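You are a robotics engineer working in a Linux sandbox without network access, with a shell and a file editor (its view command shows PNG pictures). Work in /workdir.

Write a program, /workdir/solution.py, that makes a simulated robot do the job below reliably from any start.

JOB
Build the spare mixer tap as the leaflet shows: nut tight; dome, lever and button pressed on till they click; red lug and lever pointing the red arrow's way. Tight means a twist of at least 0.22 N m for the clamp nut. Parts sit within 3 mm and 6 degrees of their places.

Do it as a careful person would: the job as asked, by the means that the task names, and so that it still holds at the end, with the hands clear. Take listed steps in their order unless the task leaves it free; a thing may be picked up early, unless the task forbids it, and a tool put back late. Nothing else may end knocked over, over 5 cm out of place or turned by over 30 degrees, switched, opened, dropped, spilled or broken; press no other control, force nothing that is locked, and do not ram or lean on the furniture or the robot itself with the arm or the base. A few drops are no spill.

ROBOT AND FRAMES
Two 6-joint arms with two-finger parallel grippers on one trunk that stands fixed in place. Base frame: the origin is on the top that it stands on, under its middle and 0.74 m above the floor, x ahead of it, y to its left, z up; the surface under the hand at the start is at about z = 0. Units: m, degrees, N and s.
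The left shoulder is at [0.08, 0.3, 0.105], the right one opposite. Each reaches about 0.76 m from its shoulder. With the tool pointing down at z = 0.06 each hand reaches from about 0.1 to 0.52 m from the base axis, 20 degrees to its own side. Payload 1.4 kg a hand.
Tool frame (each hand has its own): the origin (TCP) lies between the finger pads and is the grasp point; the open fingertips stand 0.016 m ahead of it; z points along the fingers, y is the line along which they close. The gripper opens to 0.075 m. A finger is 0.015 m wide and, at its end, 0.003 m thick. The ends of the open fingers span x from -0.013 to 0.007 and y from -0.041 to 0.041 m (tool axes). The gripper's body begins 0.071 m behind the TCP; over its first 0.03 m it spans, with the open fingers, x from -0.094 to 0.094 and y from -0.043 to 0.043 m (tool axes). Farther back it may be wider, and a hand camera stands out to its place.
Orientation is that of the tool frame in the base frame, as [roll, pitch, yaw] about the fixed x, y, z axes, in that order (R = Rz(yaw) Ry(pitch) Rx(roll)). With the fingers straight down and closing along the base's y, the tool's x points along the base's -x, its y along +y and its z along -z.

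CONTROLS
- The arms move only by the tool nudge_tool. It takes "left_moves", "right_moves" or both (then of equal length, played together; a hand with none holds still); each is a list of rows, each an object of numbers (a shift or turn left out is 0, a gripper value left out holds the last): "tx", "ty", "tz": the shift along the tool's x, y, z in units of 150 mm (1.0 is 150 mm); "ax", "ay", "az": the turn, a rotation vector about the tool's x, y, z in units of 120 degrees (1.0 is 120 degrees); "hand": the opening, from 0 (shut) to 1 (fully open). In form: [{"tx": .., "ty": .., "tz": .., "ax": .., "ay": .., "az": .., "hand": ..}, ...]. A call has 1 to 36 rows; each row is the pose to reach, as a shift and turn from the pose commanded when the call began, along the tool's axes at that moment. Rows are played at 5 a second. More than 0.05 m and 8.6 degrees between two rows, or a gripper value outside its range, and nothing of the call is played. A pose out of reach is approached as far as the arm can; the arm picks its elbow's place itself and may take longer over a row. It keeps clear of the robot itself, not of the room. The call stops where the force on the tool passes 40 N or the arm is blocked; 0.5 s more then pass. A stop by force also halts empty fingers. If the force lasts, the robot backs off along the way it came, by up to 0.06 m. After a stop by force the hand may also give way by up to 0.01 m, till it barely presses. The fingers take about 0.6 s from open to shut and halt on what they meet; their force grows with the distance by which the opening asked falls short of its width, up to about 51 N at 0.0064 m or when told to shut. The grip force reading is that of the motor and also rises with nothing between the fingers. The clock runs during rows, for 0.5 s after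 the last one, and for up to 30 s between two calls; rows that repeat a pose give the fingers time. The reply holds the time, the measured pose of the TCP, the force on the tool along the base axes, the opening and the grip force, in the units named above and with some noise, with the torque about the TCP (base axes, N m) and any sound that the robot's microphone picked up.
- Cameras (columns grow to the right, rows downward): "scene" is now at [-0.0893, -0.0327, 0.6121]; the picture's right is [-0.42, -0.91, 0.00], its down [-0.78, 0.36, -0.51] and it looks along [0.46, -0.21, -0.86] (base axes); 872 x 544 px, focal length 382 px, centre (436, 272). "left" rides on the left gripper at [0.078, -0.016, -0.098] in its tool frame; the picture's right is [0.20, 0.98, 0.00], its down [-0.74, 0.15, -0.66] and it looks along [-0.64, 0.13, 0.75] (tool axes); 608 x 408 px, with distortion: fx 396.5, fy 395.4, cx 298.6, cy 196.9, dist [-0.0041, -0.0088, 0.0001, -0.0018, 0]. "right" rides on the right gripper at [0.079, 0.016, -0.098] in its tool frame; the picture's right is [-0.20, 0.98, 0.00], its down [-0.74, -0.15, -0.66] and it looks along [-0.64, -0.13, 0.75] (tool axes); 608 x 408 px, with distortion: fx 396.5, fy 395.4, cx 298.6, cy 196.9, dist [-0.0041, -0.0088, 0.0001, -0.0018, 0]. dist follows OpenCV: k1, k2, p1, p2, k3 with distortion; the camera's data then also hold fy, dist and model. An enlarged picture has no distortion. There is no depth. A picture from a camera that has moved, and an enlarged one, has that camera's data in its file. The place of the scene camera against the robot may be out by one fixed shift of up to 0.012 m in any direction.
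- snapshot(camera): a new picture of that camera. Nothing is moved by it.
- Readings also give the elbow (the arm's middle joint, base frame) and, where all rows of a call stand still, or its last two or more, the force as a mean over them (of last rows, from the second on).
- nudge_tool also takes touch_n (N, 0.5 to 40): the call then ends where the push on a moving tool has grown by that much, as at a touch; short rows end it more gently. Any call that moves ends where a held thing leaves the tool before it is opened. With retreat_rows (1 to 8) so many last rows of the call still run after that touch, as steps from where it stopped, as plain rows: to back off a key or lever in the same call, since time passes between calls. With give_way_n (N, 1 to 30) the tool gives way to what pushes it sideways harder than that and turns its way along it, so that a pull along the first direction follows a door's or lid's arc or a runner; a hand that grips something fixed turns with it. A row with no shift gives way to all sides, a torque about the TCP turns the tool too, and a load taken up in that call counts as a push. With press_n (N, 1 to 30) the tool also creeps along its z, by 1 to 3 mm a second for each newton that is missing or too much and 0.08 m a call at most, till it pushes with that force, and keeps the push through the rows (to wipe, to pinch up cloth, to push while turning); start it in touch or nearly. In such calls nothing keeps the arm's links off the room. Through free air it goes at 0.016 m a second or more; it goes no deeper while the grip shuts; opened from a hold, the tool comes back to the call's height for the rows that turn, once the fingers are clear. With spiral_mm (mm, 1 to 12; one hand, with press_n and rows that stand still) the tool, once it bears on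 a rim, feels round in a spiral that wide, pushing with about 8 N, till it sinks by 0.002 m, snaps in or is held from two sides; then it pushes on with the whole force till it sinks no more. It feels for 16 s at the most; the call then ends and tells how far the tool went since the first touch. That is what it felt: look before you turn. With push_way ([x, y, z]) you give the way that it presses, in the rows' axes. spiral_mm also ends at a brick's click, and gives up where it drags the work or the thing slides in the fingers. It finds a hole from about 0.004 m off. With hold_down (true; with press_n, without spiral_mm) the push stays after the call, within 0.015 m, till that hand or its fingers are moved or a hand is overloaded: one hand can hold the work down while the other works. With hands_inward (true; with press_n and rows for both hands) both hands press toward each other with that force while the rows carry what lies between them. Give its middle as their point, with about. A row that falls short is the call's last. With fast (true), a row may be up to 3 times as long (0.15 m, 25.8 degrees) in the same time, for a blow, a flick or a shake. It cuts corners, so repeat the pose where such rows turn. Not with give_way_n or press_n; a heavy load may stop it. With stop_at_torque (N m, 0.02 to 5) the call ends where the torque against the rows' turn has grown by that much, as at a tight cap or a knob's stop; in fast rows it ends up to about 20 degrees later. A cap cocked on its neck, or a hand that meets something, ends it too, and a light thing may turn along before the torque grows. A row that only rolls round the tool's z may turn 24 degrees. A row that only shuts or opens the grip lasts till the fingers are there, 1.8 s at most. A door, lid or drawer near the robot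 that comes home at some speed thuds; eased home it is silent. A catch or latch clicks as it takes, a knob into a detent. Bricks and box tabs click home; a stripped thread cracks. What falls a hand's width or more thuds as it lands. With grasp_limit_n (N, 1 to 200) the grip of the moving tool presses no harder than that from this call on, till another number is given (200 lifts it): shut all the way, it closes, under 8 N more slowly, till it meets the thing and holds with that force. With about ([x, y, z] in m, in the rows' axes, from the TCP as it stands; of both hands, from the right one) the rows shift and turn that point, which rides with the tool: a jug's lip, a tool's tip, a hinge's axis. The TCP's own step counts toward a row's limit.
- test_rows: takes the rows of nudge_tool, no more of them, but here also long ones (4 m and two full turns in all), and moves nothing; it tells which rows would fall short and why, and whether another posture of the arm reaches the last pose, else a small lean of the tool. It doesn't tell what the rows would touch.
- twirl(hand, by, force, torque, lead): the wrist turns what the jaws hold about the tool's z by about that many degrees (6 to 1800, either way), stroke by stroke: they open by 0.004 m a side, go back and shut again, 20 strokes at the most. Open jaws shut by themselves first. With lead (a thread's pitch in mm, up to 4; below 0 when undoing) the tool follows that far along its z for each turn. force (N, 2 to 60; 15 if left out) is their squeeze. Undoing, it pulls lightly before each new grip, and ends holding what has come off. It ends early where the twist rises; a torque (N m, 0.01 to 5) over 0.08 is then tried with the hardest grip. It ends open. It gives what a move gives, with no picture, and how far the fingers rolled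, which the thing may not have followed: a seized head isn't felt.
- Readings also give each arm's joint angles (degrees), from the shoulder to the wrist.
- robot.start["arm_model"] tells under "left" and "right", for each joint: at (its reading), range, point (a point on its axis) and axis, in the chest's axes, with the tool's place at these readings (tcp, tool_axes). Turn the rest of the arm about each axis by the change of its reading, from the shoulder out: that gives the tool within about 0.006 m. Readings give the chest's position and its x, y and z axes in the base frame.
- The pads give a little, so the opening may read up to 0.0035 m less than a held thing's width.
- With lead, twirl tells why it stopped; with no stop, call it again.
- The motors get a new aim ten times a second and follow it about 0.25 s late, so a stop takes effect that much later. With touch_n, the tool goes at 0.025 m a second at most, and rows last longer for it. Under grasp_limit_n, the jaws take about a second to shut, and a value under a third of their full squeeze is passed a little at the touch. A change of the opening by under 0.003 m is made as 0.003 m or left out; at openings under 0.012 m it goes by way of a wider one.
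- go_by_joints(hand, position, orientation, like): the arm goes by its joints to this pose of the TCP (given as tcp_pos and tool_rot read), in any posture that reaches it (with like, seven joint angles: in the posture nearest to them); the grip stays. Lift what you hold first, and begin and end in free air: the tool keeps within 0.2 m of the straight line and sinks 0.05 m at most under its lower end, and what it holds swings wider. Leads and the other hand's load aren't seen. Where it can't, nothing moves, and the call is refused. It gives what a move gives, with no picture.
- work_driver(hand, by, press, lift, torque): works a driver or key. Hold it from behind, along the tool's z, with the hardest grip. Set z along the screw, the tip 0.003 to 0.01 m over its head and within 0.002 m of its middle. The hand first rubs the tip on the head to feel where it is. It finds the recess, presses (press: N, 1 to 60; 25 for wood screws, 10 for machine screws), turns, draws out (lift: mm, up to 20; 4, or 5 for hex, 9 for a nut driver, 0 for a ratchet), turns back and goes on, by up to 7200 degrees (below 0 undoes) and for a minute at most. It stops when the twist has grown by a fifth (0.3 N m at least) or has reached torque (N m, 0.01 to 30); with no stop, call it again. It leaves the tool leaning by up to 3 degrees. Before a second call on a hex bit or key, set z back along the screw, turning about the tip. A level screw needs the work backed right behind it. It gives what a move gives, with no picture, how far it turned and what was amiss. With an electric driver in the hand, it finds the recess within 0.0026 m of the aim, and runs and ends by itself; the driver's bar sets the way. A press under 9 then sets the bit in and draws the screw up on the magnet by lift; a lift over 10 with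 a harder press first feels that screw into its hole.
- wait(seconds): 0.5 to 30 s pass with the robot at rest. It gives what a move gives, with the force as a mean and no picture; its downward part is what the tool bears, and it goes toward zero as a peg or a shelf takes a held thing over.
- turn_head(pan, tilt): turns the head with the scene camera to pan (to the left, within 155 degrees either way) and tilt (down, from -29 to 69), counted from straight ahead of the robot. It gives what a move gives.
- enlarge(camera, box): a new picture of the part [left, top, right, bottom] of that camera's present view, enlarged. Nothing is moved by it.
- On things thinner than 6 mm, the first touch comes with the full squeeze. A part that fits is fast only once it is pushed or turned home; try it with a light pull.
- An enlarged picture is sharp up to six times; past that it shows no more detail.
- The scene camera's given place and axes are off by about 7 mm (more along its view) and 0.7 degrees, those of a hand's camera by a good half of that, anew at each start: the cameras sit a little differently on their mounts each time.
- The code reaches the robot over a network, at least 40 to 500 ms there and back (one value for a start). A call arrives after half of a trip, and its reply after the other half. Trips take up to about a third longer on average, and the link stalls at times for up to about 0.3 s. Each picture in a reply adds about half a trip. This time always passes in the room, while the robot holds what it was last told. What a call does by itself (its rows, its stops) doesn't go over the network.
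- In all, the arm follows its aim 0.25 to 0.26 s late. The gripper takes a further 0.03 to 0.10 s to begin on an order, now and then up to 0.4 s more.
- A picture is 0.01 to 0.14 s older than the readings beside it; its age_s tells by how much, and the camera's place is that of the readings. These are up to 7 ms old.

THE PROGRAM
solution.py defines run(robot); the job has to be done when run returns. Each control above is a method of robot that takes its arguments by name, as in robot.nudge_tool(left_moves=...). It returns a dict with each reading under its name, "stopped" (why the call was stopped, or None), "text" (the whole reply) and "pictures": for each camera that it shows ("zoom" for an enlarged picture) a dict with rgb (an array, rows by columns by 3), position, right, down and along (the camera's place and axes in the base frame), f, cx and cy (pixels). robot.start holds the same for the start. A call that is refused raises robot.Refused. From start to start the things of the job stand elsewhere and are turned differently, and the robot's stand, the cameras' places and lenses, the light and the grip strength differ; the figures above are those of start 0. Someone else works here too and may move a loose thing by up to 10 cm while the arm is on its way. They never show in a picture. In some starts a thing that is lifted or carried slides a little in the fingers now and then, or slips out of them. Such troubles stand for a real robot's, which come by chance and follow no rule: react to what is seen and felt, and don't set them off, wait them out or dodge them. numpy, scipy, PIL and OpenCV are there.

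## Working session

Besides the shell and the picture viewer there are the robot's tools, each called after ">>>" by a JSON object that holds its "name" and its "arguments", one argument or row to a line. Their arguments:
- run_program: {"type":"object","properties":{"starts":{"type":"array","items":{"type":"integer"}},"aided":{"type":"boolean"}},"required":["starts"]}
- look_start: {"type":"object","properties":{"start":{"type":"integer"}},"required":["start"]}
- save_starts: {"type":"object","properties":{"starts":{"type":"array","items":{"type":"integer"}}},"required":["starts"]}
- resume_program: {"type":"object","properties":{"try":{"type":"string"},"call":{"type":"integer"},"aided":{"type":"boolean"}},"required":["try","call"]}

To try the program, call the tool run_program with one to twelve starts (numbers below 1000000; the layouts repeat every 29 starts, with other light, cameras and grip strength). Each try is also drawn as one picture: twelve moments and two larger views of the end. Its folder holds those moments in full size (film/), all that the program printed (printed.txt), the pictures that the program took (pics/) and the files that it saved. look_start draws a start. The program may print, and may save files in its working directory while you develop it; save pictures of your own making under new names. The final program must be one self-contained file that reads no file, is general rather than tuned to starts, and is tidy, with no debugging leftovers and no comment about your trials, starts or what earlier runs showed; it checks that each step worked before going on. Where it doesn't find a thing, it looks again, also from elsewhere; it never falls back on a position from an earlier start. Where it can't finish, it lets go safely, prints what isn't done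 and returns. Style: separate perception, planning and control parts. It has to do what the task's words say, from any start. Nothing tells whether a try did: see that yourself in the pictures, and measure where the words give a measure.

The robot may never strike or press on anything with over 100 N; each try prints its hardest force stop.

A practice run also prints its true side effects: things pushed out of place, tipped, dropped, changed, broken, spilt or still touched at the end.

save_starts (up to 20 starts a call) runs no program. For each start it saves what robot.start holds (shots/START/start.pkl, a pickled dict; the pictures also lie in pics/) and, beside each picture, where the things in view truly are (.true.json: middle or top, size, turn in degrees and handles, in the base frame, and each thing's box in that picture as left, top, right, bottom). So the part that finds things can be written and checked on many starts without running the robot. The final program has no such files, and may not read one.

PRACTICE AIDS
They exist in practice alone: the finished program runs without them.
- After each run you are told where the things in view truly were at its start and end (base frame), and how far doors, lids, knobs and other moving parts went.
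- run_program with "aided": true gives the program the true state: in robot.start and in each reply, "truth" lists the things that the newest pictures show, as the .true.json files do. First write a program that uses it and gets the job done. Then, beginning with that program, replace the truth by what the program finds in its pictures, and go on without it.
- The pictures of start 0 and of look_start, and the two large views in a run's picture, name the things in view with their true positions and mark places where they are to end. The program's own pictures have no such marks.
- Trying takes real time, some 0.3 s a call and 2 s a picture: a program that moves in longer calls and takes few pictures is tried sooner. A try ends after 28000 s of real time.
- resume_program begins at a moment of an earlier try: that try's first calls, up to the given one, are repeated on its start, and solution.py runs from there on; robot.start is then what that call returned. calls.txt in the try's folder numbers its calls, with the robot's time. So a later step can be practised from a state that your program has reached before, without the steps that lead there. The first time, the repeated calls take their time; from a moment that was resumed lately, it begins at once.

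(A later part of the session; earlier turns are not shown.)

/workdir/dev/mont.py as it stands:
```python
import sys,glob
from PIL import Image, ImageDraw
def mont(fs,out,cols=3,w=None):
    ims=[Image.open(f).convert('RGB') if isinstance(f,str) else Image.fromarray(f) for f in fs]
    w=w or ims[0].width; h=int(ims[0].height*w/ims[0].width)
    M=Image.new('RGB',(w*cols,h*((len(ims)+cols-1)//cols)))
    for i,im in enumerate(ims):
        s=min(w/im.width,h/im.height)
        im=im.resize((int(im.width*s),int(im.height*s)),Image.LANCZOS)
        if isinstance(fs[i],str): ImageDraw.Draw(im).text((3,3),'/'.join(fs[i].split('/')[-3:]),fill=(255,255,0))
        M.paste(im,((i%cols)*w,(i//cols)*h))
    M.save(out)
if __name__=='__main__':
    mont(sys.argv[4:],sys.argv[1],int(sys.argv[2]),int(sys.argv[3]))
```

```bash
cd /workdir; cat src/c_vision.py src/d_kinematics.py
```

```text
# ======================================================================================
# PERCEPTION: pictures, and fitting the outline of a known shape to their edges
# ======================================================================================

class View:
    """A picture with its lens; T is the camera's pose in the base frame as far as it is known."""

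    def __init__(self, picture):
        self.rgb = np.ascontiguousarray(picture["rgb"][:, :, :3]).astype(np.uint8)
        self.height, self.width = self.rgb.shape[:2]
        self.focal = np.array([picture["f"], picture.get("fy", picture["f"])], float)
        self.centre = np.array([picture["cx"], picture["cy"]], float) - 0.5
        self.dist = np.array(picture.get("dist", np.zeros(5)), float)
        u, _, vt = np.linalg.svd(np.array([picture["right"], picture["down"], picture["along"]], float).T)
        self.T = self.told = pose(picture["position"], u @ vt)
        self._slopes = None

    def pixels(self, points):
        """Pixels of points given in the camera's frame."""
        xy = points[..., :2] / np.maximum(points[..., 2:], 1e-3)
        if self.dist.any():
            k1, k2, p1, p2, k3 = self.dist
            x, y = xy[..., 0], xy[..., 1]
            r2 = np.minimum(x * x + y * y, 1.5)
            gain = 1 + r2 * (k1 + r2 * (k2 + r2 * k3))
            xy = np.stack([x * gain + 2 * p1 * x * y + p2 * (r2 + 2 * x * x),
                           y * gain + 2 * p2 * x * y + p1 * (r2 + 2 * y * y)], -1)
        return xy * self.focal + self.centre

    def project(self, points):
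        return self.pixels(apply(inv(self.T), points))

    def inside(self, uv, border=3):
        return ((uv >= border) & (uv <= (self.width - 1 - border, self.height - 1 - border))).all(-1)

    def on_plane(self, uv, height):
        """Base-frame points at that height which show at these pixels."""
        xy = (np.asarray(uv, float) - self.centre) / self.focal
        rays = np.concatenate([xy, np.ones_like(xy[..., :1])], -1) @ self.T[:3, :3].T
        return self.T[:3, 3] + rays * (height - self.T[2, 3]) / np.minimum(rays[..., 2:], -1e-3)

    def slopes(self):
        """Colour gradients along x and y, and the size of the grain in them."""
        if self._slopes is None:
            smooth = cv2.GaussianBlur(np.sqrt(self.rgb.astype(np.float32) + 12) * 20, (0, 0), 0.9)
            gx, gy = (cv2.Scharr(smooth, -1, dx, 1 - dx, scale=1 / 32) for dx in (1, 0))
            grain = max(0.25, float(np.median(np.linalg.norm(gx[::5, ::5], axis=2))))
            self._slopes = gx, gy, grain
        return self._slopes

    def edges_across(self, uv, normals, reach):
        """For each point the offsets and strengths (0 to 1) of the edges along its normal."""
        gx, gy, grain = self.slopes()
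        steps = np.arange(-reach - 1, reach + 2, dtype=np.float32)
        where = (uv[:, None] + normals[:, None] * steps[:, None]).astype(np.float32)
        sx, sy = (cv2.remap(g, where, None, cv2.INTER_LINEAR) for g in (gx, gy))
        nx, ny = normals[:, 0, None, None], normals[:, 1, None, None]
        across = np.linalg.norm(sx * nx + sy * ny, axis=2)
        along = np.linalg.norm(sx * ny - sy * nx, axis=2)[:, 1:-1]
        before, here, after = across[:, :-2], across[:, 1:-1], across[:, 2:]
        peak = (here >= before) & (here > after)
        offsets = steps[1:-1] + np.where(peak, 0.5 * (before - after) / np.minimum(before - 2 * here + after, -1e-6), 0)
        clear = np.maximum(here - 1.5 * along - grain, 0)
        return offsets, peak * clear / (clear + 4 * grain)


class Trace:
    """Points on the visible outline of a mesh at pose T (camera frame), evenly spaced in the picture."""

    def __init__(self, view, mesh, T, blockers=(), count=260):
        eye = inv(T)[:3, 3]
        pairs = mesh.outline(eye)
        ends = apply(T, mesh.vertices[pairs])
        ahead = (ends[:, :, 2] > 0.02).any(1)
        pairs, ends = pairs[ahead], ends[ahead]
        depth = np.maximum(ends[:, :, 2].mean(1), 0.05)
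        span = np.linalg.norm(np.cross(ends[:, 1] - ends[:, 0], unit(ends.mean(1))), axis=1) / depth * view.focal[0]
        total = np.r_[0, np.cumsum(span)]
        spacing = min(max(total[-1] / (1.6 * count), 1.5), 9.0)
        marks = np.arange(spacing / 2, total[-1], spacing)
        k = np.searchsorted(total, marks) - 1
        self.pairs, self.share = pairs[k], ((marks - total[k]) / span[k])[:, None]
        points = apply(T, self.points(mesh))
        keep = view.inside(view.pixels(points)) & (points[:, 2] > 0.02)
        for other, where in ((mesh, T), *blockers):
            back = inv(where)
            if keep.any():
                keep[keep] = ~other.hides(back[:3, 3], apply(back, points[keep]))
        self.pairs, self.share, points = self.pairs[keep], self.share[keep], points[keep]
        self.uv = view.pixels(points)
        run = unit(mesh.vertices[self.pairs[:, 1]] - mesh.vertices[self.pairs[:, 0]]) @ T[:3, :3].T
        tangents = unit(view.pixels(points + 1e-4 * run) - self.uv)
        self.normals = np.c_[-tangents[:, 1], tangents[:, 0]]
        self.spacing = spacing

    def points(self, mesh):
        return mesh.vertices[self.pairs[:, 0]] * (1 - self.share) + mesh.vertices[self.pairs[:, 1]] * self.share


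class Fit:
    """Adjusts parameters until the outlines of meshes lie on the edges in pictures.

    scene(x) gives (view, mesh, pose in the camera's frame) for each thing to be matched; spread is how far
    each parameter is expected to lie from zero; blockers are (mesh, pose) that only hide things.
    """

    def __init__(self, scene, spread, blockers=(), start=None):
        self.scene, self.spread, self.blockers = scene, np.array(spread, float), list(blockers)
        self.x = np.zeros(len(spread)) if start is None else np.array(start, float)
        self.information = np.diag(self.spread ** -2)
        self.support, self.supports, self.count = 0.0, [], 0

    def _linearise(self):
        things = self.scene(self.x)
        traces = [Trace(view, mesh, T, [(m, W) for v, m, W in things if v is view and m is not mesh] + self.blockers)
                  for view, mesh, T in things]
        columns = []
        for step in np.eye(len(self.x)) * 1e-5:
            columns.append(np.vstack([view.pixels(apply(T, trace.points(mesh))) - trace.uv
                                      for (view, mesh, T), trace in zip(self.scene(self.x + step), traces)]) / 1e-5)
        return things, traces, np.stack(columns, -1)

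    def slide(self, reach):
        """Finds the shift in the (one) picture that best lays the outlines on its edges, and takes it up."""
        things, traces, motion = self._linearise()
        if len(motion) < 12:
            return self
        gx, gy, grain = things[0][0].slopes()
        scale = max(1, int(reach / 22))
        size = np.sqrt((gx ** 2 + gy ** 2).sum(2))
        weight = 1 / (size + 5 * grain) ** 2
        field = np.dstack([((gx ** 2 - gy ** 2).sum(2)) * weight, 2 * (gx * gy).sum(2) * weight])
        field = cv2.GaussianBlur(field, (0, 0), 0.8 + 0.7 * scale)[::scale, ::scale]
        r = int(reach / scale) + 1
        field = np.pad(field, ((r, r + 1), (r, r + 1), (0, 0)))
        uv = np.round(np.vstack([t.uv for t in traces]) / scale).astype(int)
        nx, ny = np.vstack([t.normals for t in traces]).T
        score = np.zeros((2 * r + 1, 2 * r + 1), np.float32)
        for (u, v), way in zip(uv, np.c_[nx * nx - ny * ny, 2 * nx * ny].astype(np.float32)):
            score += field[v:v + 2 * r + 1, u:u + 2 * r + 1] @ way
        rows, cols = np.mgrid[-r:r + 1, -r:r + 1]
        best = np.unravel_index(np.argmax(score * (1 - 0.15 * (rows ** 2 + cols ** 2) / r ** 2)), score.shape)
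        J = motion.reshape(-1, len(self.x))
        wanted = np.tile([cols[best] * scale, rows[best] * scale], len(uv))
        self.x += np.linalg.solve(J.T @ J / len(J) + np.diag(self.spread ** -2), J.T @ wanted / len(J))
        return self

    def settle(self, reach=6.0, finest=0.7):
        """Draws the outlines onto the nearest edges, first loosely and then tightly."""
        prior = np.diag(self.spread ** -2)
        width = reach / 2
        while True:
            things, traces, motion = self._linearise()
            if len(motion) < 12:
                self.support, self.supports, self.count = 0.0, [0.0] * len(things), 0
                return self
            J = np.einsum("nk,nkp->np", np.vstack([t.normals for t in traces]), motion)
            found = [view.edges_across(t.uv, t.normals, int(3 * width + 2)) for (view, _, _), t in zip(things, traces)
                     if len(t.uv)]
            offsets, strength = (np.vstack(f) for f in zip(*found))
            step = np.zeros(len(self.x))
            for sigma in np.maximum(width * np.array([1, 1, 0.85, 0.7, 0.6, 0.5]), finest):
                miss = offsets - (J @ step)[:, None]
                odds = strength * np.exp(-0.5 * (miss / sigma) ** 2)
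                trust = odds / (odds.sum(1, keepdims=True) + 0.12)
                weight = trust.sum(1) / (sigma ** 2 * 12)
                self.information = J.T @ (J * weight[:, None]) + prior
                pull = J.T @ ((trust * miss).sum(1) / (sigma ** 2 * 12)) - prior @ (self.x + step)
                step += np.linalg.solve(self.information, pull)
            self.x += step
            if width <= 1.5 * finest:
                break
            width *= 0.55
        miss = np.abs(offsets - (J @ step)[:, None])
        hit = ((miss < 1.8 * finest) & (strength > 0.2)).any(1)
        parts = np.split(hit, np.cumsum([len(t.uv) for t in traces])[:-1])
        self.support, self.count = float(hit.mean()), int(hit.sum())
        self.supports = [float(p.mean()) if len(p) else 0.0 for p in parts]
        self.traces, self.hits = traces, parts
        return self

    def doubt(self):
        return np.sqrt(np.diag(np.linalg.inv(self.information)))


# ======================================================================================
# KINEMATICS of one arm in the frame of its own base; all functions take stacks of inputs
# ======================================================================================

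ARM_BASES = {"left": shift(0.06, 0.3, 0.105), "right": shift(0.06, -0.3, 0.105)}
SHOULDER, UPPER_ARM, FOREARM, WRIST = 0.02, 0.264, (0.245, 0.06), 0.074
TOOL_OFFSET = np.array([0.044, 0.0, 0.1663])
TOOL_AXES = np.array([[0, 0, 1.0], [0, 1, 0], [-1, 0, 0]])
JOINT_LOW = np.array([-140, -80, -84, -88, -88, -118]) * DEG
JOINT_HIGH = np.array([140, 110, 66, 88, 88, 118]) * DEG
JOINT_STIFFNESS = np.array([80, 80, 80, 10, 10, 10.0])


def turns(axis, angles):
    """Stack of rotation matrices about the x (0), y (1) or z (2) axis."""
    R = np.zeros(np.shape(angles) + (3, 3))
    i, j = (axis + 1) % 3, (axis + 2) % 3
    R[..., axis, axis] = 1
    R[..., i, i] = R[..., j, j] = np.cos(angles)
    R[..., j, i] = np.sin(angles)
    R[..., i, j] = -R[..., j, i]
    return R


def forward(q):
    """Tool pose, the points of shoulder, elbow, forearm end and wrist, and the axis of the fifth joint."""
    swing, upper, fore, pitch = q[..., 0], q[..., 1], q[..., 1:3].sum(-1), q[..., 1:4].sum(-1)
    out = np.cumsum([SHOULDER + 0 * upper, UPPER_ARM * np.sin(upper),
                     FOREARM[0] * np.cos(fore) + FOREARM[1] * np.sin(fore), WRIST * np.cos(pitch)], axis=0)
    high = np.cumsum([0 * upper, UPPER_ARM * np.cos(upper),
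                      FOREARM[1] * np.cos(fore) - FOREARM[0] * np.sin(fore), -WRIST * np.sin(pitch)], axis=0)
    points = np.moveaxis(np.stack([out * np.cos(swing), out * np.sin(swing), high], -1), 0, -2)
    link = turns(2, swing) @ turns(1, pitch)
    T = np.zeros(q.shape[:-1] + (4, 4))
    T[..., :3, :3] = link @ turns(2, q[..., 4]) @ turns(0, q[..., 5]) @ TOOL_AXES
    T[..., :3, 3] = points[..., 3, :] + T[..., :3, :3] @ TOOL_OFFSET
    T[..., 3, 3] = 1
    return T, points, link[..., 2]


def inverse(T):
    """Joint angles for tool poses; not-a-number where they are out of reach."""
    R = T[..., :3, :3]
    wrist = T[..., :3, 3] - R @ TOOL_OFFSET
    swing = np.arctan2(wrist[..., 1], wrist[..., 0])
    M = turns(2, -swing) @ R @ TOOL_AXES.T
    pitch = np.arctan2(-M[..., 2, 0], M[..., 0, 0])
    out = np.hypot(wrist[..., 0], wrist[..., 1]) - SHOULDER - WRIST * np.cos(pitch)
    high = wrist[..., 2] + WRIST * np.sin(pitch)
    fore = math.hypot(*FOREARM)
    cosine = (out ** 2 + high ** 2 - UPPER_ARM ** 2 - fore ** 2) / (2 * UPPER_ARM * fore)
    bend = np.arccos(np.where(np.abs(cosine) <= 1, cosine, np.nan))
    upper = np.arctan2(out, high) - np.arctan2(fore * np.sin(bend), UPPER_ARM + fore * np.cos(bend))
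    elbow = bend - math.pi / 2 + math.atan2(FOREARM[1], FOREARM[0])
    return np.stack([swing, upper, elbow, pitch - upper - elbow, np.arcsin(np.clip(M[..., 1, 0], -1, 1)),
                     np.arctan2(-M[..., 1, 2], M[..., 1, 1])], -1)


def joint_margin(q):
    """Least distance of any joint from its end."""
    return np.nan_to_num(np.minimum(q - JOINT_LOW, JOINT_HIGH - q).min(-1), nan=-9.0)


def jacobian(q, point):
    """Shift of a point that rides on the tool, and turn of the tool, for each joint (6 x 6)."""
    T, points, fifth = forward(q)
    level = np.array([-math.sin(q[0]), math.cos(q[0]), 0])
    axes = np.array([UP, level, level, level, fifth, T[:3, 2]])
    origins = np.vstack([np.zeros(3), points, points[3]])
    return np.vstack([np.cross(axes, point - origins).T, axes.T])


def tool_axes(heading, lean):
    """Tool pose with the fingers down, leaning forward toward the heading."""
    return turn_z(heading) @ turn_y(-lean) @ np.diag([-1.0, 1, -1, 1])


def hand_balls():
    """Balls (x, y, z, radius in metres) that cover the hand, and which finger (-1, 0, 1) moves each."""
    finger = [(5, 1.3, 15, 1.4), (-4, 1.3, 15, 1.4), (5, 1.6, 9, 1.7), (-9, 1.6, 9, 1.7), (4.5, 2.2, 2, 2.3),
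              (-16, 2.2, 2, 2.3), (3.5, 3, -7, 3.1), (-22, 3, -7, 3.1), (2.5, 4.2, -17, 4.3), (-14, 4.2, -17, 4.3),
              (-29, 4.2, -17, 4.3), (0.5, 7.2, -29, 6), (-20, 7, -29, 6), (-39, 7, -29, 6), (-1, 10.5, -42, 8),
              (-28, 10, -42, 8), (-54, 9, -45, 7), (-72, 9, -50, 7), (-3, 13, -59, 10), (-30, 13, -59, 10),
              (-60, 13, -59, 10), (-89, 10, -55, 8)]
    body = [(x, y, -78, 12) for x in (-2, -23, -44, -65, -86) for y in (-34, 0, 34)]
    body += [(-44, 0, -105, 32), (-84, 0, -98, 20), (-44, 0, -140, 32), (5, 0, -121, 10), (30, 0, -119, 13),
             (55, 0, -117, 16), (87, 14, -111, 23), (87, -14, -111, 23)]
    balls = np.array(finger + [(x, -y, z, r) for x, y, z, r in finger] + body) * MM
    return balls, np.repeat([1, -1, 0], [len(finger), len(finger), len(body)])


HAND_BALLS, BALL_FINGER = hand_balls()
# Balls on the links: shares of shoulder, elbow, forearm end and wrist, offset along the fifth joint, radius.
LINK_BALLS = np.array([(0.75, 0.25, 0, 0, 0, 0.045), (0.5, 0.5, 0, 0, 0, 0.045), (0.25, 0.75, 0, 0, 0, 0.045),
                       (0, 1, 0, 0, 0, 0.06), (0, 0.75, 0.25, 0, 0, 0.065), (0, 0.5, 0.5, 0, 0, 0.055),
                       (0, 0.25, 0.75, 0, 0, 0.045), (0, 0, 1, 0, 0, 0.045), (0, 0, 0, 1, 0, 0.04),
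                       (0, 0, 0, 1, 0.06, 0.042)])


class ArmModel:
    """One arm as it truly stands: its base, joint zeros and camera mount differ from what it reports."""

    SPREAD = np.r_[0.015, 0.008, 0.004, 0.012, 0.015, 0.012,
                   1e-4, 0.008, 0.008, 0.05, 0.05, 0.05,
                   0.0005, 0.0005, 0.0005, 0.004, 0.004, 0.004]

    def __init__(self, side, mount):
        self.side, self.seen_mount, self.sightings = side, mount, []
        self.adopt(np.zeros(len(self.SPREAD)))

    def adopt(self, x):
        self.x = x
        self.base, self.zeros, self.mount = moved(ARM_BASES[self.side], x[:6]), x[6:12], moved(self.seen_mount, x[12:])

    def tool(self, q):
        """True tool poses at these joint readings."""
        return self.base @ forward(q + self.zeros)[0]

    def joints(self, T):
        """Joint readings at which the tool truly has these poses."""
        return inverse(inv(self.base) @ T) - self.zeros

    def margin(self, q):
        return np.minimum(joint_margin(q), joint_margin(q + self.zeros))

    def balls(self, q, opening):
        """Centres and radii of the balls that cover hand and links."""
        T, points, fifth = forward(q + self.zeros)
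        local = HAND_BALLS[:, :3] + np.multiply.outer(np.multiply.outer(opening, BALL_FINGER), (0, 0.5, 0))
        hand = local @ np.swapaxes(T[..., :3, :3], -1, -2) + T[..., None, :3, 3]
        links = LINK_BALLS[:, :4] @ points + LINK_BALLS[:, 4:5] * fifth[..., None, :]
        return apply(self.base, np.concatenate([hand, links], -2)), np.r_[HAND_BALLS[:, 3], LINK_BALLS[:, 5]]

    def learn(self, q, seen, truth, weights):
        """Takes in that a thing with the pose truth showed at the pose seen (camera frame), and refits."""
        self.sightings.append((q, seen, truth, weights))
        qs, seens, truths, weights = (np.array(column) for column in zip(*self.sightings))

        def misses(x):
            self.adopt(x)
            T = self.tool(qs) @ self.mount @ seens
            turn = Rotation.from_matrix(T[:, :3, :3] @ truths[:, :3, :3].transpose(0, 2, 1)).as_rotvec()
            miss = (np.c_[T[:, :3, 3] - truths[:, :3, 3], turn] * weights).ravel()
            return np.r_[miss / (1 + (miss / 2.5) ** 2) ** 0.25, x / self.SPREAD]

        self.adopt(least_squares(misses, self.x, x_scale=self.SPREAD, max_nfev=15).x)
```

```bash
cd /workdir; cat src/f_planning.py; cat dev/lib.py dev/plan1.py
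```

```text
# ======================================================================================
# PLANNING: the room, free paths through it, and the grasps with which a part gets home
# ======================================================================================

FAR = 0.05
BACK_OFF = 0.045
HOVER = 0.008
ROBOT_SOLIDS = [disc(58, 0, 70), disc(30, 0, 700)]
FINGERTIP_BALLS = np.r_[(BALL_FINGER != 0) & (HAND_BALLS[:, 2] > -0.01), np.zeros(len(LINK_BALLS), bool)]


def distance(solids, points, radii=0.0):
    """Gap between each ball and the nearest solid, FAR at the most."""
    flat = points.reshape(-1, 3).astype(np.float32)
    reach = FAR + np.max(radii)
    gaps = np.full(len(flat), reach, np.float32)
    if not len(flat):
        return gaps.reshape(points.shape[:-1])
    columns, low, high = flat.T.copy(), flat.min(0), flat.max(0)
    for T, half, rounding in solids:
        middle, size = T[:3, 3], np.abs(T[:3, :3]) @ half + reach
        if (middle + size < low).any() or (middle - size > high).any():
            continue
        near = np.flatnonzero(np.abs(columns[0] - middle[0]) < size[0])
        for axis in (1, 2):
            near = near[np.abs(columns[axis, near] - middle[axis]) < size[axis]]
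        x, y, z = (np.abs((flat[near] - middle) @ T[:3, :3]) - (half - (rounding, rounding, 0))).T
        side = np.hypot(np.maximum(x, 0), np.maximum(y, 0)) + np.minimum(np.maximum(x, y), 0) - rounding
        gap = np.hypot(np.maximum(side, 0), np.maximum(z, 0)) + np.minimum(np.maximum(side, z), 0)
        gaps[near] = np.minimum(gaps[near], gap)
    return np.minimum(gaps.reshape(points.shape[:-1]) - radii, FAR)


def carried(T, points):
    """The points (n x 3) under each pose of a stack."""
    return points @ np.swapaxes(T[..., :3, :3], -1, -2) + T[..., None, :3, 3]


class Thing:
    """A shape at a pose; fitted once it is part of the tap."""

    def __init__(self, shape, T):
        self.shape, self.T, self.fitted = shape, T, False

    def solids(self):
        return placed(self.shape.solids, self.T)

    def middle(self):
        return apply(self.T, self.shape.middle)


class Room:
    """What is known to stand on the table, the walls round it, and where the arms are."""

    def __init__(self):
        self.things, self.walls, self.arms, self.postures = [], [], {}, {}
        self.mat = None

    def all(self, shape):
        return [thing for thing in self.things if thing.shape is shape]

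    def solids(self, without=(), fitted=True):
        return ROBOT_SOLIDS + self.walls + [solid for thing in self.things if thing not in without
                                            and (fitted or not thing.fitted) for solid in thing.solids()]

    def arm_solids(self, side, q):
        centres, radii = self.arms[side].balls(q, FULL_OPENING)
        chosen = np.r_[0, np.flatnonzero(BALL_FINGER < 0)[0], np.flatnonzero(radii > 0.02)]
        return [(pose(c), np.full(3, max(r, 0.04)), max(r, 0.04)) for c, r in zip(centres[chosen], radii[chosen])] \
            + placed([disc(55, -105, 40), block(-38, 38, -102, 102, -105, -95)], self.arms[side].base)

    def space(self, side, without=(), other=None):
        """The free space of one arm, with the other one where it is or at the given joints."""
        idle = "left" if side == "right" else "right"
        others = self.arm_solids(idle, self.postures[idle] if other is None else other)
        return Space(self.arms[side], self.solids(without) + others, self.solids(without, fitted=False) + others)


class Space:
    """Collision tests for one arm."""

    def __init__(self, arm, solids, loose):
        self.arm, self.loose = arm, loose
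        self.solids = solids + placed([block(-38, 38, -102, 102, -105, -98)], arm.base)
        self.column = placed([disc(46, -105, 50)], arm.base)

    def gaps(self, q, opening):
        """Gap of each ball of hand and links to the room, the table and the arm's own column."""
        centres, radii = self.arm.balls(q, opening)
        gaps = np.minimum(distance(self.solids, centres, radii), centres[..., 2] - radii)
        hand = len(HAND_BALLS)
        wary = radii[:hand] + np.where(HAND_BALLS[:, 0] > 0.08, 0.018, 0)
        gaps[..., :hand] = np.minimum(gaps[..., :hand], distance(self.column, centres[..., :hand, :], wary))
        return gaps

    def load_gap(self, T, shape, solids=None):
        """Least gap of a shape at these poses."""
        centres = carried(T, shape.skin)
        return distance((self.solids if solids is None else solids) + self.column, centres).min(-1)

    def crowding(self, q, opening):
        """Cost of standing at these joints: nothing in free air, infinite in collision."""
        gaps = self.gaps(q, opening)
        cost = (np.clip(1 - gaps / np.where(FINGERTIP_BALLS, 0.005, 0.014), 0, 1) ** 2 *
                np.where(FINGERTIP_BALLS, 0.25, 1.5)).sum(-1)
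        return np.where((gaps > np.where(FINGERTIP_BALLS, -0.0004, 0.002)).all(-1), cost, np.inf)

    def clearance(self, q, opening, load):
        gap = self.gaps(q, opening).min(-1)
        if load is not None:
            shape, held = load
            T = self.arm.tool(q) @ held
            gap = np.minimum(gap, np.minimum(self.load_gap(T, shape), carried(T, shape.skin)[..., 2].min(-1)))
        return gap

    def path(self, start, goal, opening, load=None, margin=0.022):
        """Corner points of a free way between two sets of joints, or None."""
        ends = np.array([start, goal])
        end_gaps, end_points = self.clearance(ends, opening, load), self.arm.tool(ends)[:, :3, 3]

        def free(q):
            away = np.linalg.norm(self.arm.tool(q)[:, None, :3, 3] - end_points, axis=2)
            needed = np.minimum(margin, (0.7 * np.maximum(end_gaps, 0) + np.minimum(end_gaps, 0) + 0.2 * away).min(1))
            return self.clearance(q, opening, load) >= needed - 0.0005

        def passable(a, b):
            return free(np.linspace(a, b, 3 + int(np.abs(a - b).max() / 0.02))).all()

        if passable(start, goal):
            return [start, goal]
        chance = np.random.default_rng(0)
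        for count, scatter in ((250, 0.25), (700, 0.5)):
            share = np.clip(chance.uniform(-0.4, 1.4, (count, 1)), 0, 1)
            size = scatter * chance.uniform(0.15, 1.2, (count, 1))
            nodes = start + share * (goal - start) + size * (chance.normal(size=(count, 6)) * (0.7, 1, 1, 1, 0.6, 1)
                                                             - (0, 0.6, 0.2, 0.2, 0, 0))
            nodes = nodes[self.arm.margin(nodes) > 2 * DEG]
            nodes = np.vstack([ends, nodes[free(nodes)][:160]])
            lengths = np.linalg.norm((nodes[:, None] - nodes) * (1.3, 1.3, 1, 0.7, 0.7, 0.5), axis=2) + 0.12
            checked = set()
            for _ in range(400):
                before = dijkstra(lengths, indices=0, return_predecessors=True)[1]
                if before[1] < 0:
                    break
                chain = [1]
                while chain[-1]:
                    chain.append(before[chain[-1]])
                for a, b in zip(chain, chain[1:]):
                    if (a, b) not in checked and not passable(nodes[a], nodes[b]):
                        lengths[a, b] = lengths[b, a] = np.inf
                        break
                    checked.add((a, b))
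                else:
                    return list(nodes[chain[::-1]])
        return self.path(start, goal, opening, load, margin / 2) if margin > 0.008 else None

    def posture_cost(self, stations):
        """Cost of tool poses that follow each other: stations are (stack of poses, opening or None)."""
        joints = [self.arm.joints(T) for T, _ in stations]
        margin = np.min([self.arm.margin(q) for q in joints], axis=0)
        cost = np.where(margin > 2 * DEG, 3 * np.clip(1 - margin / (10 * DEG), 0, 1) ** 2, np.inf)
        cost += 0.3 * np.nan_to_num(joints[0][:, 5] / 2) ** 2
        for q, (_, opening) in zip(joints, stations):
            if opening is not None:
                alive = np.isfinite(cost)
                cost[alive] += self.crowding(q[alive], opening[alive]) / 2
        return cost


def opened(width):
    return np.minimum(width + 0.016, FULL_OPENING)


class Grasps:
    """Tool poses in a part's frame; grasps of one family differ only by the part's own symmetry."""

    def __init__(self, shape, rows):
        T, width, cost, family = (np.array(column) for column in zip(*rows))
        balls = HAND_BALLS[:, :3] + np.multiply.outer(np.multiply.outer(width + 0.002, BALL_FINGER), (0, 0.5, 0))
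        gaps = distance(shape.solids, balls @ np.swapaxes(T[:, :3, :3], 1, 2) + T[:, None, :3, 3], HAND_BALLS[:, 3])
        keep = (gaps > np.where(BALL_FINGER != 0, -0.0005, 0.006)).all(1)
        self.T, self.width, self.cost = T[keep], width[keep], cost[keep]
        self.family = np.unique(family[keep], return_inverse=True)[1]
        self.first = np.unique(self.family, return_index=True)[1]
        mouth = -np.einsum("nji,nj->ni", self.T[:, :3, :3], self.T[:, :3, 3]) - (0.079, 0, -0.098)
        slope = np.arctan2(-mouth[:, 0], mouth[:, 2])
        self.sees_mouth = (slope > 24 * DEG) & (slope < 58 * DEG) & (np.abs(mouth[:, 1]) < 0.45 * mouth[:, 2])


def pinch(heading, lean, lowest, x=0.0, y=0.0):
    """Tool pose with the fingertips' middle over (x, y) and their lowest corner at that height (millimetres)."""
    return shift(x * MM, y * MM, (lowest + 5.7 * abs(math.sin(lean))) * MM) @ tool_axes(heading, lean) @ pose(-FINGERTIP)


LEANS = np.arange(-15, 41, 5) * DEG
HEADINGS = np.arange(0, 360, 10) * DEG


def lean_cost(lean):
    return ((lean - 15 * DEG) / (25 * DEG)) ** 2 * 0.6


def round_grasps(shape, width, lowest, symmetric=True):
    return Grasps(shape, [(pinch(h, lean, lowest), width * MM, lean_cost(lean), i if symmetric else i * 100 + k)
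                          for i, lean in enumerate(LEANS) for k, h in enumerate(HEADINGS)])


def plate_grasps(shape, width, lowest):
    return Grasps(shape, [(turn_z(flip) @ pinch(90 * DEG, lean, lowest, y=-behind), width * MM,
                           lean_cost(lean) + behind / 40, i * 100 + behind)
                          for i, lean in enumerate(LEANS) for behind in (0, 20, 35) for flip in (0, math.pi)])


def stem_grasps():
    rows = [(pinch(k * 90 * DEG, lean, 34), (7.0 if k % 2 else 10.2) * MM, lean_cost(lean) + 0.3 * (1 - k % 2))
            for lean in LEANS for k in range(4)]
    return Grasps(CARTRIDGE, [row + (k,) for k, row in enumerate(rows)])


def spout_grasps():
    rows = [(pinch(h * DEG, lean * DEG, 10), 49.2 * MM, 0.3 * abs(math.sin(h * DEG)) * 4)
            for h in (-20, -10, 0, 10, 20, 160, 170, 180, 190, 200) for lean in range(-30, 71, 5)]
    for x, z, radius in ((48, 40.3, 11.6), (70, 59, 12.1), (92, 78.5, 12.8)):
        for flip in (0, math.pi):
            for roll in range(-90, 91, 15):
                for lean in range(-40, 51, 10):
                    T = shift(x * MM, 0, z * MM) @ turn_y(-40.5 * DEG) @ turn_x(roll * DEG)
                    rows.append((T @ pinch(flip, lean * DEG, -14), 2 * radius * MM, 1.0 + abs(roll) / 60))
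    return Grasps(SPOUT, [row + (k,) for k, row in enumerate(rows)])


class Step:
    """One picture of the leaflet: heights (mm) are those of the part's origin as it starts to go on, and at home."""

    def __init__(self, shape, grasps, entry, home, yaws, squeeze, release=0.0, rest=np.eye(4)):
        self.shape, self.grasps, self.entry, self.home, self.yaws = shape, grasps, entry * MM, home * MM, np.array(yaws)
        self.squeeze, self.release, self.rest = squeeze, release * MM, rest

    def targets(self, board):
        return np.array([board @ shift(z=self.home + self.release) @ turn_z(yaw) for yaw in self.yaws])

    def yaw_costs(self):
        return np.abs(wrap(self.yaws)) * (0.8 if self.shape is SPOUT else 0)


def leaflet_steps():
    rings = round_grasps(RING, 48, 1.0)
    lying = shift(z=12.3 * MM) @ turn_y(30 * DEG)
    return [Step(GASKET, plate_grasps(GASKET, 56, -2.5), POST_TOP, DECK, (0, math.pi), 20, release=3.5),
            Step(PLATE, plate_grasps(PLATE, 55, -1.0), POST_TOP, DECK + 4, (0, math.pi), 50),
            Step(RING, rings, POST_TOP, DECK + 15, HEADINGS, 25, release=1),
            Step(SPOUT, spout_grasps(), POST_TOP, DECK + 23, HEADINGS, 60, rest=lying),
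            Step(RING, rings, POST_TOP, DECK + 64.4, HEADINGS, 25, release=1),
            Step(CARTRIDGE, stem_grasps(), POST_TOP, 101.5, (0,), 30),
            Step(NUT, round_grasps(NUT, 43, 4.0), 153, 122, HEADINGS, 30),
            Step(DOME, round_grasps(DOME, 50, 4.0), 153, 113.5, HEADINGS, 60),
            Step(LEVER, round_grasps(LEVER, 36, 3.0, symmetric=False), 153, 140.5, (0,), 60),
            Step(BUTTON, round_grasps(BUTTON, 17, 1.2), 169.5, 162.5, HEADINGS, 60)]


def lift_of(T):
    """How far a thing is raised straight up: off its peg if it sits on one."""
    return 0.055 if T[2, 3] > 0.011 and T[2, 2] > 0.98 else 0.025


def taking_costs(space, T, grasps, chosen):
    """Cost of taking (or setting down) a thing at pose T with each chosen grasp."""
    at, width = T @ grasps.T[chosen], grasps.width[chosen]
    return space.posture_cost([(at, opened(width)), (at @ shift(z=-BACK_OFF / 2), opened(width)),
                               (at @ shift(z=-BACK_OFF), opened(width)), (raised(at, lift_of(T)), width)])


def fitting_costs(space, step, board, grips, widths):
    """Cost of fitting a part held by each grip (tool in the part's frame), for each of the step's yaws."""
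    targets = step.targets(board)
    rise = step.entry + HOVER - step.home - step.release
    gap = np.minimum(space.load_gap(targets, step.shape, space.loose),
                     space.load_gap(raised(targets, rise), step.shape, space.loose))
    extra = step.yaw_costs() + np.where(gap > 0.006, 2 * np.clip(1 - gap / 0.04, 0, 1) ** 2, np.inf)
    at, width = (targets[None] @ grips[:, None]).reshape(-1, 4, 4), np.repeat(widths, len(targets))
    cost = space.posture_cost([(at, opened(width)), (raised(at, rise), width), (raised(at, rise / 2), width),
                               (at @ shift(z=-BACK_OFF), opened(width))])
    return cost.reshape(len(grips), -1) + extra


def free_spots(room, thing, rest):
    """Poses on the mat at which the thing could be set down, and how cramped each is."""
    turns_ = [turn_z(a) @ rest for a in (HEADINGS[::3] if thing.shape in (SPOUT, CARTRIDGE, LEVER) else [0])]
    spots = np.array([shift(x, y) @ turned for x in np.arange(0.12, 0.55, 0.035) for y in np.arange(-0.65, 0.65, 0.035)
                      for turned in turns_])
    skins = carried(spots, thing.shape.skin)
    bases = [solid for arm in room.arms.values() for solid in placed([block(-60, 60, -110, 110, -105, 50)], arm.base)]
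    gap = distance(room.solids([thing]) + bases, skins).min(1)
    on_mat = (skins[:, :, :2] @ room.mat[:, :2].T + room.mat[:, 2] < -0.04).all((1, 2))
    keep = (gap > 0.018) & on_mat
    return spots[keep], 2 * (1 - gap[keep] / FAR) ** 2


class Carry:
    """Which arm takes a part with which grasp, and the spot at which it is set down if it can't go home at once."""

    def __init__(self, cost, side, grasp, spot=None):
        self.cost, self.side, self.grasp, self.spot = cost, side, grasp, spot


def plan_carry(room, thing, step, board, parked, banned=()):
    """The cheapest way home for a part: at once, or by way of a spot on the mat. None if there is none."""
    grasps, spaces, takes, fits, plans = step.grasps, {}, {}, {}, []
    for side, idle in (("left", "right"), ("right", "left")):
        spaces[side] = space = room.space(side, [thing], parked[idle])
        takes[side] = grasps.cost + taking_costs(space, thing.T, grasps, slice(None))
        takes[side][[grasp for who, grasp in banned if who == side]] = np.inf
        fits[side] = np.full(len(grasps.first), np.inf)
        first = grasps.first[grasps.sees_mouth[grasps.first]]
        fits[side][grasps.family[first]] = fitting_costs(space, step, board, grasps.T[first], grasps.width[first]).min(1)
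        total = takes[side] + fits[side][grasps.family]
        plans.append(Carry(total.min(), side, int(total.argmin())))
    if min(plan.cost for plan in plans) > 5.5 and thing.shape not in (GASKET, PLATE):
        plans += plan_relays(room, thing, step, spaces, takes, fits)
    best = min(plans, key=lambda plan: plan.cost)
    return best if np.isfinite(best.cost) else None


def plan_relays(room, thing, step, spaces, takes, fits):
    grasps = step.grasps
    spots, cramped = free_spots(room, thing, step.rest)
    low = carried(step.rest @ grasps.T, HAND_BALLS[:, :3])[:, :, 2].min(1) < 0.0005
    legs = []
    for leg, count in (("down", 40), ("up", 40)):
        options = {}
        for side, space in spaces.items():
            if leg == "down":
                by_family = np.full(len(grasps.first), np.inf)
                np.minimum.at(by_family, grasps.family, takes[side])
            else:
                by_family = fits[side] + grasps.cost[grasps.first]
            cost = np.where(low, np.inf, by_family[grasps.family])
            if len(grasps.first) < 20:
                cost[np.arange(len(cost)) % 3 > 0] = np.inf
            chosen = np.argsort(cost)[:min(count, np.isfinite(cost).sum())]
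            if len(chosen):
                at = (spots[:, None] @ grasps.T[chosen]).reshape(-1, 4, 4)
                reach = space.posture_cost([(at, None), (raised(at, 0.03), None)]).reshape(len(spots), -1)
                options[side] = chosen, cost[chosen], (reach + cost[chosen]).min(1)
        if not options:
            return []
        legs.append(options)
    hopes = cramped + sum(np.min([hope for _, _, hope in options.values()], axis=0) for options in legs)
    hopes += np.linalg.norm(spots[:, :2, 3] - thing.T[:2, 3], axis=1)
    plans = []
    for k in np.argsort(hopes)[:min(150, np.isfinite(hopes).sum())]:
        if plans and min(plan.cost for plan in plans) < hopes[k] + 3.0:
            break
        best = []
        for options in legs:
            costs = [(cost + taking_costs(spaces[side], spots[k], grasps, chosen), side, chosen)
                     for side, (chosen, cost, _) in options.items()]
            best.append(min((c.min(), side, chosen[c.argmin()]) for c, side, chosen in costs))
        (down, side, grasp), (up, _, _) = best
        kin = np.flatnonzero(grasps.family == grasps.family[grasp])
        taken = kin[takes[side][kin].argmin()]
        plans.append(Carry(down + up + cramped[k] + 2.0, side, int(taken),
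                           spots[k] @ grasps.T[grasp] @ inv(grasps.T[taken])))
    return plans
import glob,json,pickle,sys,time,os
for _f in sorted(glob.glob('/workdir/src/[a-y]_*.py')):
    exec(compile(open(_f).read(),_f,'exec'))
from PIL import Image
from mont import mont
np.set_printoptions(precision=4,suppress=True,linewidth=170)
def load(png):
    j=json.load(open(png[:-4]+'.json'));j['rgb']=np.array(Image.open(png).convert('RGB'));return View(j)
def draw(view,things,scale=1,blockers=(),crop=False,img=None):
    im=cv2.resize(view.rgb,None,fx=scale,fy=scale,interpolation=cv2.INTER_CUBIC) if img is None else img
    allp=[]
    for m,T in things:
        t=Trace(view,m,T,[(a,b) for a,b in things if a is not m]+list(blockers))
        if not len(t.uv):continue
        o,s=view.edges_across(t.uv,t.normals,2);hit=((abs(o)<1.2)&(s>.2)).any(1)
        for p,h in zip(t.uv,hit):
            q=(p+.5)*scale-.5;allp.append(q)
            cv2.circle(im,(int(round(q[0]*8)),int(round(q[1]*8))),8,(0,255,255) if h else (255,0,255),-1,cv2.LINE_AA,3)
    if crop and allp:
        a=np.maximum(np.min(allp,0)-25,0).astype(int);b=(np.max(allp,0)+25).astype(int);im=im[a[1]:b[1],a[0]:b[0]]
    return np.ascontiguousarray(im)
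def bundle(items,build,p0,ps,widths=(4,3,2,1.4,1,.7,.7),pose_s=[.01]*3+[.05]*3,verbose=True,count=500):
    """items: list of dict(view,T,blockers); fits the shape parameters and every pose"""
    p=np.array(p0,float);p0=p.copy();ps=np.array(ps,float);n=len(p)
    for w in widths:
        D=[];cache={}
        for it in items:
            key=it.get('op');bb=build if key is None else build(key)
            if key not in cache:
                m=bb(p);cache[key]=m,[bb(p+np.eye(n)[i]*1e-2) if ps[i]>0 else m for i in range(n)]
            m,ms=cache[key]
            v,T=it['view'],it['T'];t=Trace(v,m,T,it.get('blockers',()),count)
            if len(t.uv)<10: D.append(None);continue
            P=t.points(m)
            Jp=np.stack([((v.pixels(apply(moved(T,s),P))-t.uv)*t.normals).sum(1)/1e-5 for s in np.eye(6)*1e-5],1)
            Js=np.stack([((v.pixels(apply(T,t.points(mm)))-t.uv)*t.normals).sum(1)/1e-2 for mm in ms],1)
            o,s=v.edges_across(t.uv,t.normals,int(3*w+2));D.append([Jp,Js,o,s,np.zeros(6)])
        dp=np.zeros(n);Pp=np.diag(np.maximum(ps,1e-6)**-2.)
        for k in range(6):
            sig=max(.6,w*(1-.08*k));H=Pp.copy();g=-Pp@(p+dp-p0);keep=[]
            for d,it in zip(D,items):
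                if d is None:keep.append(None);continue
                Jp,Js,o,s,dx=d;miss=o-(Jp@dx+Js@dp)[:,None];od=s*np.exp(-.5*(miss/sig)**2);tr=od/(od.sum(1,keepdims=True)+.12)
                W=tr.sum(1)/sig**2/4;r=(tr*miss).sum(1)/sig**2/4
                PP=np.diag(np.array(it.get('s',pose_s))**-2.)
                A=np.linalg.inv(Jp.T@(Jp*W[:,None])+PP);Bm=Jp.T@(Js*W[:,None]);gp=Jp.T@r-PP@dx
                H+=Js.T@(Js*W[:,None])-Bm.T@A@Bm;g+=Js.T@r-Bm.T@A@gp;keep.append((A,Bm,gp))
                it['support']=float(((abs(miss)<1.2)&(s>.2)).any(1).mean())
            st=np.linalg.solve(H,g);dp+=st
            for d,kp in zip(D,keep):
                if d is not None:d[4]+=kp[0]@(kp[2]-kp[1]@st)
        p+=dp
        for d,it in zip(D,items):
            if d is not None:it['T']=moved(it['T'],d[4])
    if verbose:print('p',p.round(2),'\n sd',np.sqrt(np.diag(np.linalg.inv(H))).round(2),'\n support',np.round([it.get('support',0) for it in items],2))
    return p
def tool_of(r,side): return pose(r[side+'_tcp_pos'],Rotation.from_euler('xyz',r[side+'_tool_rot'],degrees=True).as_matrix())
def things(r):
    t=r['truth'];return t['things'] if isinstance(t,dict) else t
def rectify(view,T,x0,x1,y0,y1,px=4,grid=10,gain=1):
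    """picture warped onto the plane z=0 of pose T (camera frame), mm ranges; x right, y up"""
    xs=np.arange(x0,x1,1/px);ys=np.arange(y1,y0,-1/px);X,Y=np.meshgrid(xs,ys)
    uv=view.pixels(apply(T,np.stack([X,Y,0*X],-1)*MM)).astype(np.float32)
    im=cv2.remap(view.rgb,uv,None,cv2.INTER_CUBIC)
    if gain!=1: im=(255*(im/255.)**(1/gain)).astype(np.uint8)
    o=im.copy()
    for g in range(int(np.ceil(x0/grid))*grid,int(x1),grid):
        cv2.line(o,(int((g-x0)*px),0),(int((g-x0)*px),im.shape[0]),(255,0,0) if g==0 else (0,255,255),1)
    for g in range(int(np.ceil(y0/grid))*grid,int(y1),grid):
        cv2.line(o,(0,int((y1-g)*px)),(im.shape[1],int((y1-g)*px)),(255,0,0) if g==0 else (0,255,255),1)
    im=cv2.addWeighted(im,.7,o,.3,0)
    for g in range(int(np.ceil(x0/grid/2))*grid*2,int(x1),grid*2): cv2.putText(im,str(g),(int((g-x0)*px)+1,12),0,.4,(255,255,0),1)
    for g in range(int(np.ceil(y0/grid/2))*grid*2,int(y1),grid*2): cv2.putText(im,str(g),(1,int((y1-g)*px)-1),0,.4,(255,255,0),1)
    return im
TRUE_SHAPES={'mixer tap body':BOARD,'deck gasket':GASKET,'deck plate':PLATE,'swivel spout':SPOUT,'bearing ring':RING,'tap cartridge':CARTRIDGE,'clamp nut':NUT,'dome cover':DOME,'steel lever':LEVER,'lever button':BUTTON,'spout stand':STAND,'leaflet':LEAFLET,'plate rest':REST}
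def thing_of(t):
    sh=TRUE_SHAPES[t['name']];yaw=t['yaw']*DEG
    if sh in(STAND,): R=turn_z(yaw)
    elif sh is REST: R=turn_z(yaw)
    elif sh is LEAFLET: R=turn_z(yaw+90*DEG)
    else: R=turn_z(yaw-90*DEG)
    mid=sh.middle
    if sh is SPOUT:
        mid=np.array([.0855,0,.063]);R=R@(turn_y(t['tilt']*DEG) if t['tilt']<60 else turn_x(90*DEG))
    T=pose(t['centre'])@R@pose(-mid)
    if sh is not SPOUT and t['tilt']<3: T[2,3]=t['foot_top_z'][0]
    return Thing(sh,T)
def layout(st):
    out=[]
    for c in('scene','left','right'):
        for t in json.load(open(f'/workdir/shots/{st}/pics/000_{c}.true.json'))['things']:
            if t['name'] in TRUE_SHAPES and abs(t['centre'][1])<.8 and not any(o['name']==t['name'] and o['centre']==t['centre'] for o in out): out.append(t)
    return [thing_of(t) for t in out]
from lib import *
PARK={'left':np.array([25,-42,12,80,0,0])*DEG,'right':np.array([-25,-42,12,80,0,0])*DEG}
def make_room(st):
    room=Room();room.things=layout(st)
    for s in PARK: room.arms[s]=ArmModel(s,np.eye(4));room.postures[s]=PARK[s]
    room.mat=np.array([(1,0,-.68),(0,1,-.65),(0,-1,-.7),(-1,0,-.1)])
    if st==4:
        sp=room.all(SPOUT)[0];sp.T=pose((.432,-.342,.021))@turn_z(-120*DEG)@turn_x(-90*DEG)@pose((-.0855,0,-.063))
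    return room
def hl(T):
    z=T[:3,2];y=T[:3,1];return round(math.degrees(math.atan2(-y[0],y[1]))),round(math.degrees(math.asin(-T[2,0])))
if __name__=='__main__':
  print(ArmModel('left',np.eye(4)).tool(PARK['left']))
  steps=leaflet_steps();print([len(s.grasps.T) for s in steps],[s.grasps.sees_mouth.sum() for s in steps])
  for st in map(int,sys.argv[1:]):
    room=make_room(st);board=room.all(BOARD)[0].T;out=[];t0=time.time()
    for step in steps:
        c=[t for t in room.all(step.shape) if not t.fitted]
        if not c: out.append('-');continue
        th=c[0];txt=''
        for leg in range(3):
            p=plan_carry(room,th,step,board,PARK)
            if p is None: txt+='NONE';break
            txt+='%s%d/%.1f'%(p.side[0].upper(),hl(th.T@step.grasps.T[p.grasp])[1],p.cost)
            if p.spot is None:break
            th.T=p.spot;txt+='>'
        th.T=board@shift(z=step.home if step.shape is not NUT else .114);th.fitted=True
        out.append(step.shape.name[:4]+':'+txt)
    print(st,' '.join(out),'%.0fs'%(time.time()-t0),flush=True)
```

```bash
cd /workdir/dev; sed -i 's/    room=Room();room.things=layout(st)/    room=Room();room.things=layout(st);room.all(BOARD)[0].fitted=True/' plan1.py; python plan1.py $(seq 0 28)
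```

```text
[[-0.6943 -0.4226  0.5826  0.1926]
 [-0.3237  0.9063  0.2717  0.3618]
 [-0.6428  0.     -0.766   0.2633]
 [ 0.      0.      0.      1.    ]]
[72, 72, 432, 271, 432, 48, 432, 432, 218, 432] [np.int64(72), np.int64(72), np.int64(432), np.int64(161), np.int64(432), np.int64(28), np.int64(432), np.int64(432), np.int64(218), np.int64(432)]
0 gask:L30/1.0 deck:L30/0.8 bear:R25/0.7 spou:R5/1.4 - cart:NONE clam:R15/0.0 dome:R15/0.0 leve:R20/0.1 butt:NONE 1s
1 gask:L30/1.1 deck:L25/0.9 bear:L25/0.7 spou:R22/1.3 bear:R40/0.8 cart:R30/3.0>L15/0.4 clam:L15/0.0 dome:L20/0.1 leve:L20/0.2 butt:L20/0.3 1s
2 gask:L35/1.6 deck:L35/1.4 bear:L30/0.9 spou:R30/1.3 bear:NONE cart:R25/2.6>L15/0.3 clam:L15/0.0 dome:L35/0.4 leve:L25/0.3 butt:L20/0.3 1s
3 gask:L30/1.0 deck:L25/0.8 bear:R25/0.7 spou:R21/1.8 bear:R35/0.6 cart:L15/0.8 clam:R30/0.3 dome:L25/0.1 leve:R-10/3.0>L25/0.2 butt:L20/0.3 1s
4 gask:L30/1.0 deck:L25/0.9 bear:R30/0.6 spou:NONE bear:L15/0.2 cart:NONE clam:R40/0.8 dome:L15/0.0 leve:L20/0.1 butt:L25/0.4 2s
5 gask:L25/1.1 deck:L25/0.9 bear:L20/0.7 spou:L28/1.5 bear:R35/0.5 cart:R15/3.0>L15/1.0 clam:R40/0.8 dome:L30/0.5 leve:L25/0.2 butt:L20/0.4 1s
6 gask:L30/1.0 deck:L30/0.8 bear:R20/1.7 spou:R7/0.0 bear:R20/0.2 cart:R15/0.5 clam:R15/0.0 dome:R15/0.0 leve:R15/2.3>R20/0.1 butt:R20/0.3 1s
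7 gask:L30/1.1 deck:L25/0.9 bear:R25/0.9 spou:R21/1.2 bear:L20/0.2 cart:L20/3.5>L15/1.4 clam:L15/0.0 dome:R30/0.3 leve:R30/0.3 butt:NONE 1s
8 gask:NONE deck:L20/1.1 bear:L35/0.9 spou:R37/0.8 bear:NONE cart:R5/3.5>R15/1.1 clam:R15/0.0 dome:R25/0.1 leve:R25/0.4 butt:L25/0.3 1s
9 gask:L40/1.1 deck:L35/0.9 bear:R30/1.4 spou:R13/0.2 bear:R10/0.3 cart:R15/0.5 clam:R15/0.0 dome:R15/0.0 leve:R-15/4.4 butt:R20/0.3 1s
10 gask:NONE deck:L25/0.9 bear:R25/0.6 spou:R10/0.3 bear:R20/1.1 cart:R15/2.7>L15/0.3 clam:L15/0.0 dome:R25/0.1 leve:R25/0.1 butt:L20/0.3 1s
11 gask:L30/0.9 deck:L10/2.1 bear:R25/0.6 spou:R-8/0.6 bear:R15/0.2 cart:R40/3.7>L15/0.1 clam:L-15/2.9 dome:R15/0.0 leve:R25/0.4 butt:R20/0.3 1s
12 gask:L10/3.6 deck:NONE bear:R20/1.8 spou:R11/0.9 bear:R35/1.6 cart:R15/1.0 clam:R15/0.0 - leve:R20/0.4 butt:R40/1.4 1s
13 gask:L25/1.2 deck:L25/1.1 bear:L20/0.8 spou:L40/3.1 bear:L15/0.2 cart:R15/2.5>L15/0.3 clam:L15/0.0 dome:L25/0.2 leve:L20/0.4 butt:R35/3.6>L30/1.0 2s
14 gask:L25/1.8 deck:L25/1.5 bear:L25/0.7 spou:L28/0.3 bear:L30/0.4 cart:L15/0.4 clam:L15/0.0 dome:L15/0.0 leve:R10/2.3>L20/0.1 butt:L25/0.3 2s
15 gask:L25/1.2 deck:L25/0.8 bear:L25/0.6 spou:R11/1.8 bear:R15/0.2 cart:R15/4.1>L15/1.9 clam:R20/0.0 dome:R20/0.0 leve:R30/2.2 butt:L25/0.3 2s
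16 gask:L25/1.1 deck:L25/1.0 bear:L25/0.7 spou:R25/0.9 bear:L15/0.2 cart:R15/2.9>L15/0.8 clam:L20/0.1 dome:L15/0.0 leve:R5/2.3>L20/0.1 butt:R35/0.6 2s
17 gask:L30/0.9 deck:L15/1.7 bear:L25/0.6 spou:R-6/3.0 bear:R20/0.2 cart:R15/1.1 clam:R15/0.0 dome:R15/0.0 leve:R20/0.3 butt:L30/0.5 1s
18 gask:L25/1.3 deck:L25/1.1 bear:L25/0.7 spou:R37/0.9 bear:R35/0.5 cart:R35/4.4>L15/1.6 clam:R40/0.6 dome:R40/0.6 leve:L20/0.2 butt:L25/0.6 1s
19 gask:NONE deck:L10/2.4 bear:L30/0.6 spou:R0/1.5 bear:R15/0.2 cart:NONE clam:R20/0.8 dome:L20/0.1 leve:R-15/4.6>L25/0.1 butt:R25/0.5 2s
20 gask:NONE deck:L25/0.8 bear:R25/0.7 spou:R37/0.5 bear:R20/0.4 cart:R20/3.8>R15/1.6 clam:R20/0.0 dome:R20/0.0 leve:NONE butt:L20/0.3 1s
21 gask:NONE deck:L25/0.8 bear:L25/0.7 spou:R11/1.6 bear:R20/0.2 cart:L15/4.3>L15/2.2 clam:R20/0.1 dome:R20/0.0 leve:R15/2.4>R25/0.2 butt:R40/1.2 1s
22 gask:NONE deck:L25/0.7 bear:L30/0.6 spou:R16/1.9 bear:R15/0.2 cart:R15/0.9 clam:NONE dome:R15/0.0 leve:R20/0.1 butt:L25/0.3 1s
23 gask:NONE deck:L25/0.9 bear:R25/0.7 spou:R37/1.0 bear:R25/0.2 cart:L30/3.2>L15/0.5 clam:R25/0.1 dome:L25/0.2 leve:R0/2.6>L25/0.1 butt:R30/0.4 2s
24 gask:L30/1.0 deck:L25/0.8 bear:R25/0.6 spou:R1/0.7 bear:R40/0.9 cart:L15/0.8 clam:L15/0.0 dome:L15/0.0 leve:L35/0.8 butt:L20/0.4 1s
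25 gask:L30/1.1 deck:R25/0.9 bear:L40/0.9 spou:R28/1.9 bear:R15/0.2 cart:R15/0.6 clam:R15/0.0 dome:R10/0.1 leve:R20/0.1 butt:R20/0.3 1s
26 gask:L10/3.5 deck:NONE bear:R35/0.9 spou:R0/1.2 bear:L25/0.2 cart:L15/2.9>L15/0.6 clam:R20/0.1 dome:R20/0.1 - butt:R25/0.2 1s
27 gask:L25/1.2 deck:L35/1.1 bear:R35/0.7 spou:R25/1.1 bear:L20/0.2 cart:L15/0.4 clam:L35/0.4 dome:R40/0.6 leve:L35/0.4 butt:L35/0.6 1s
28 gask:L25/1.0 deck:L25/0.9 bear:R30/0.7 spou:R37/0.9 bear:R25/0.4 cart:L15/2.8 clam:R25/0.1 dome:R25/0.1 leve:R5/2.4>L25/0.2 butt:L25/0.3 1s
```

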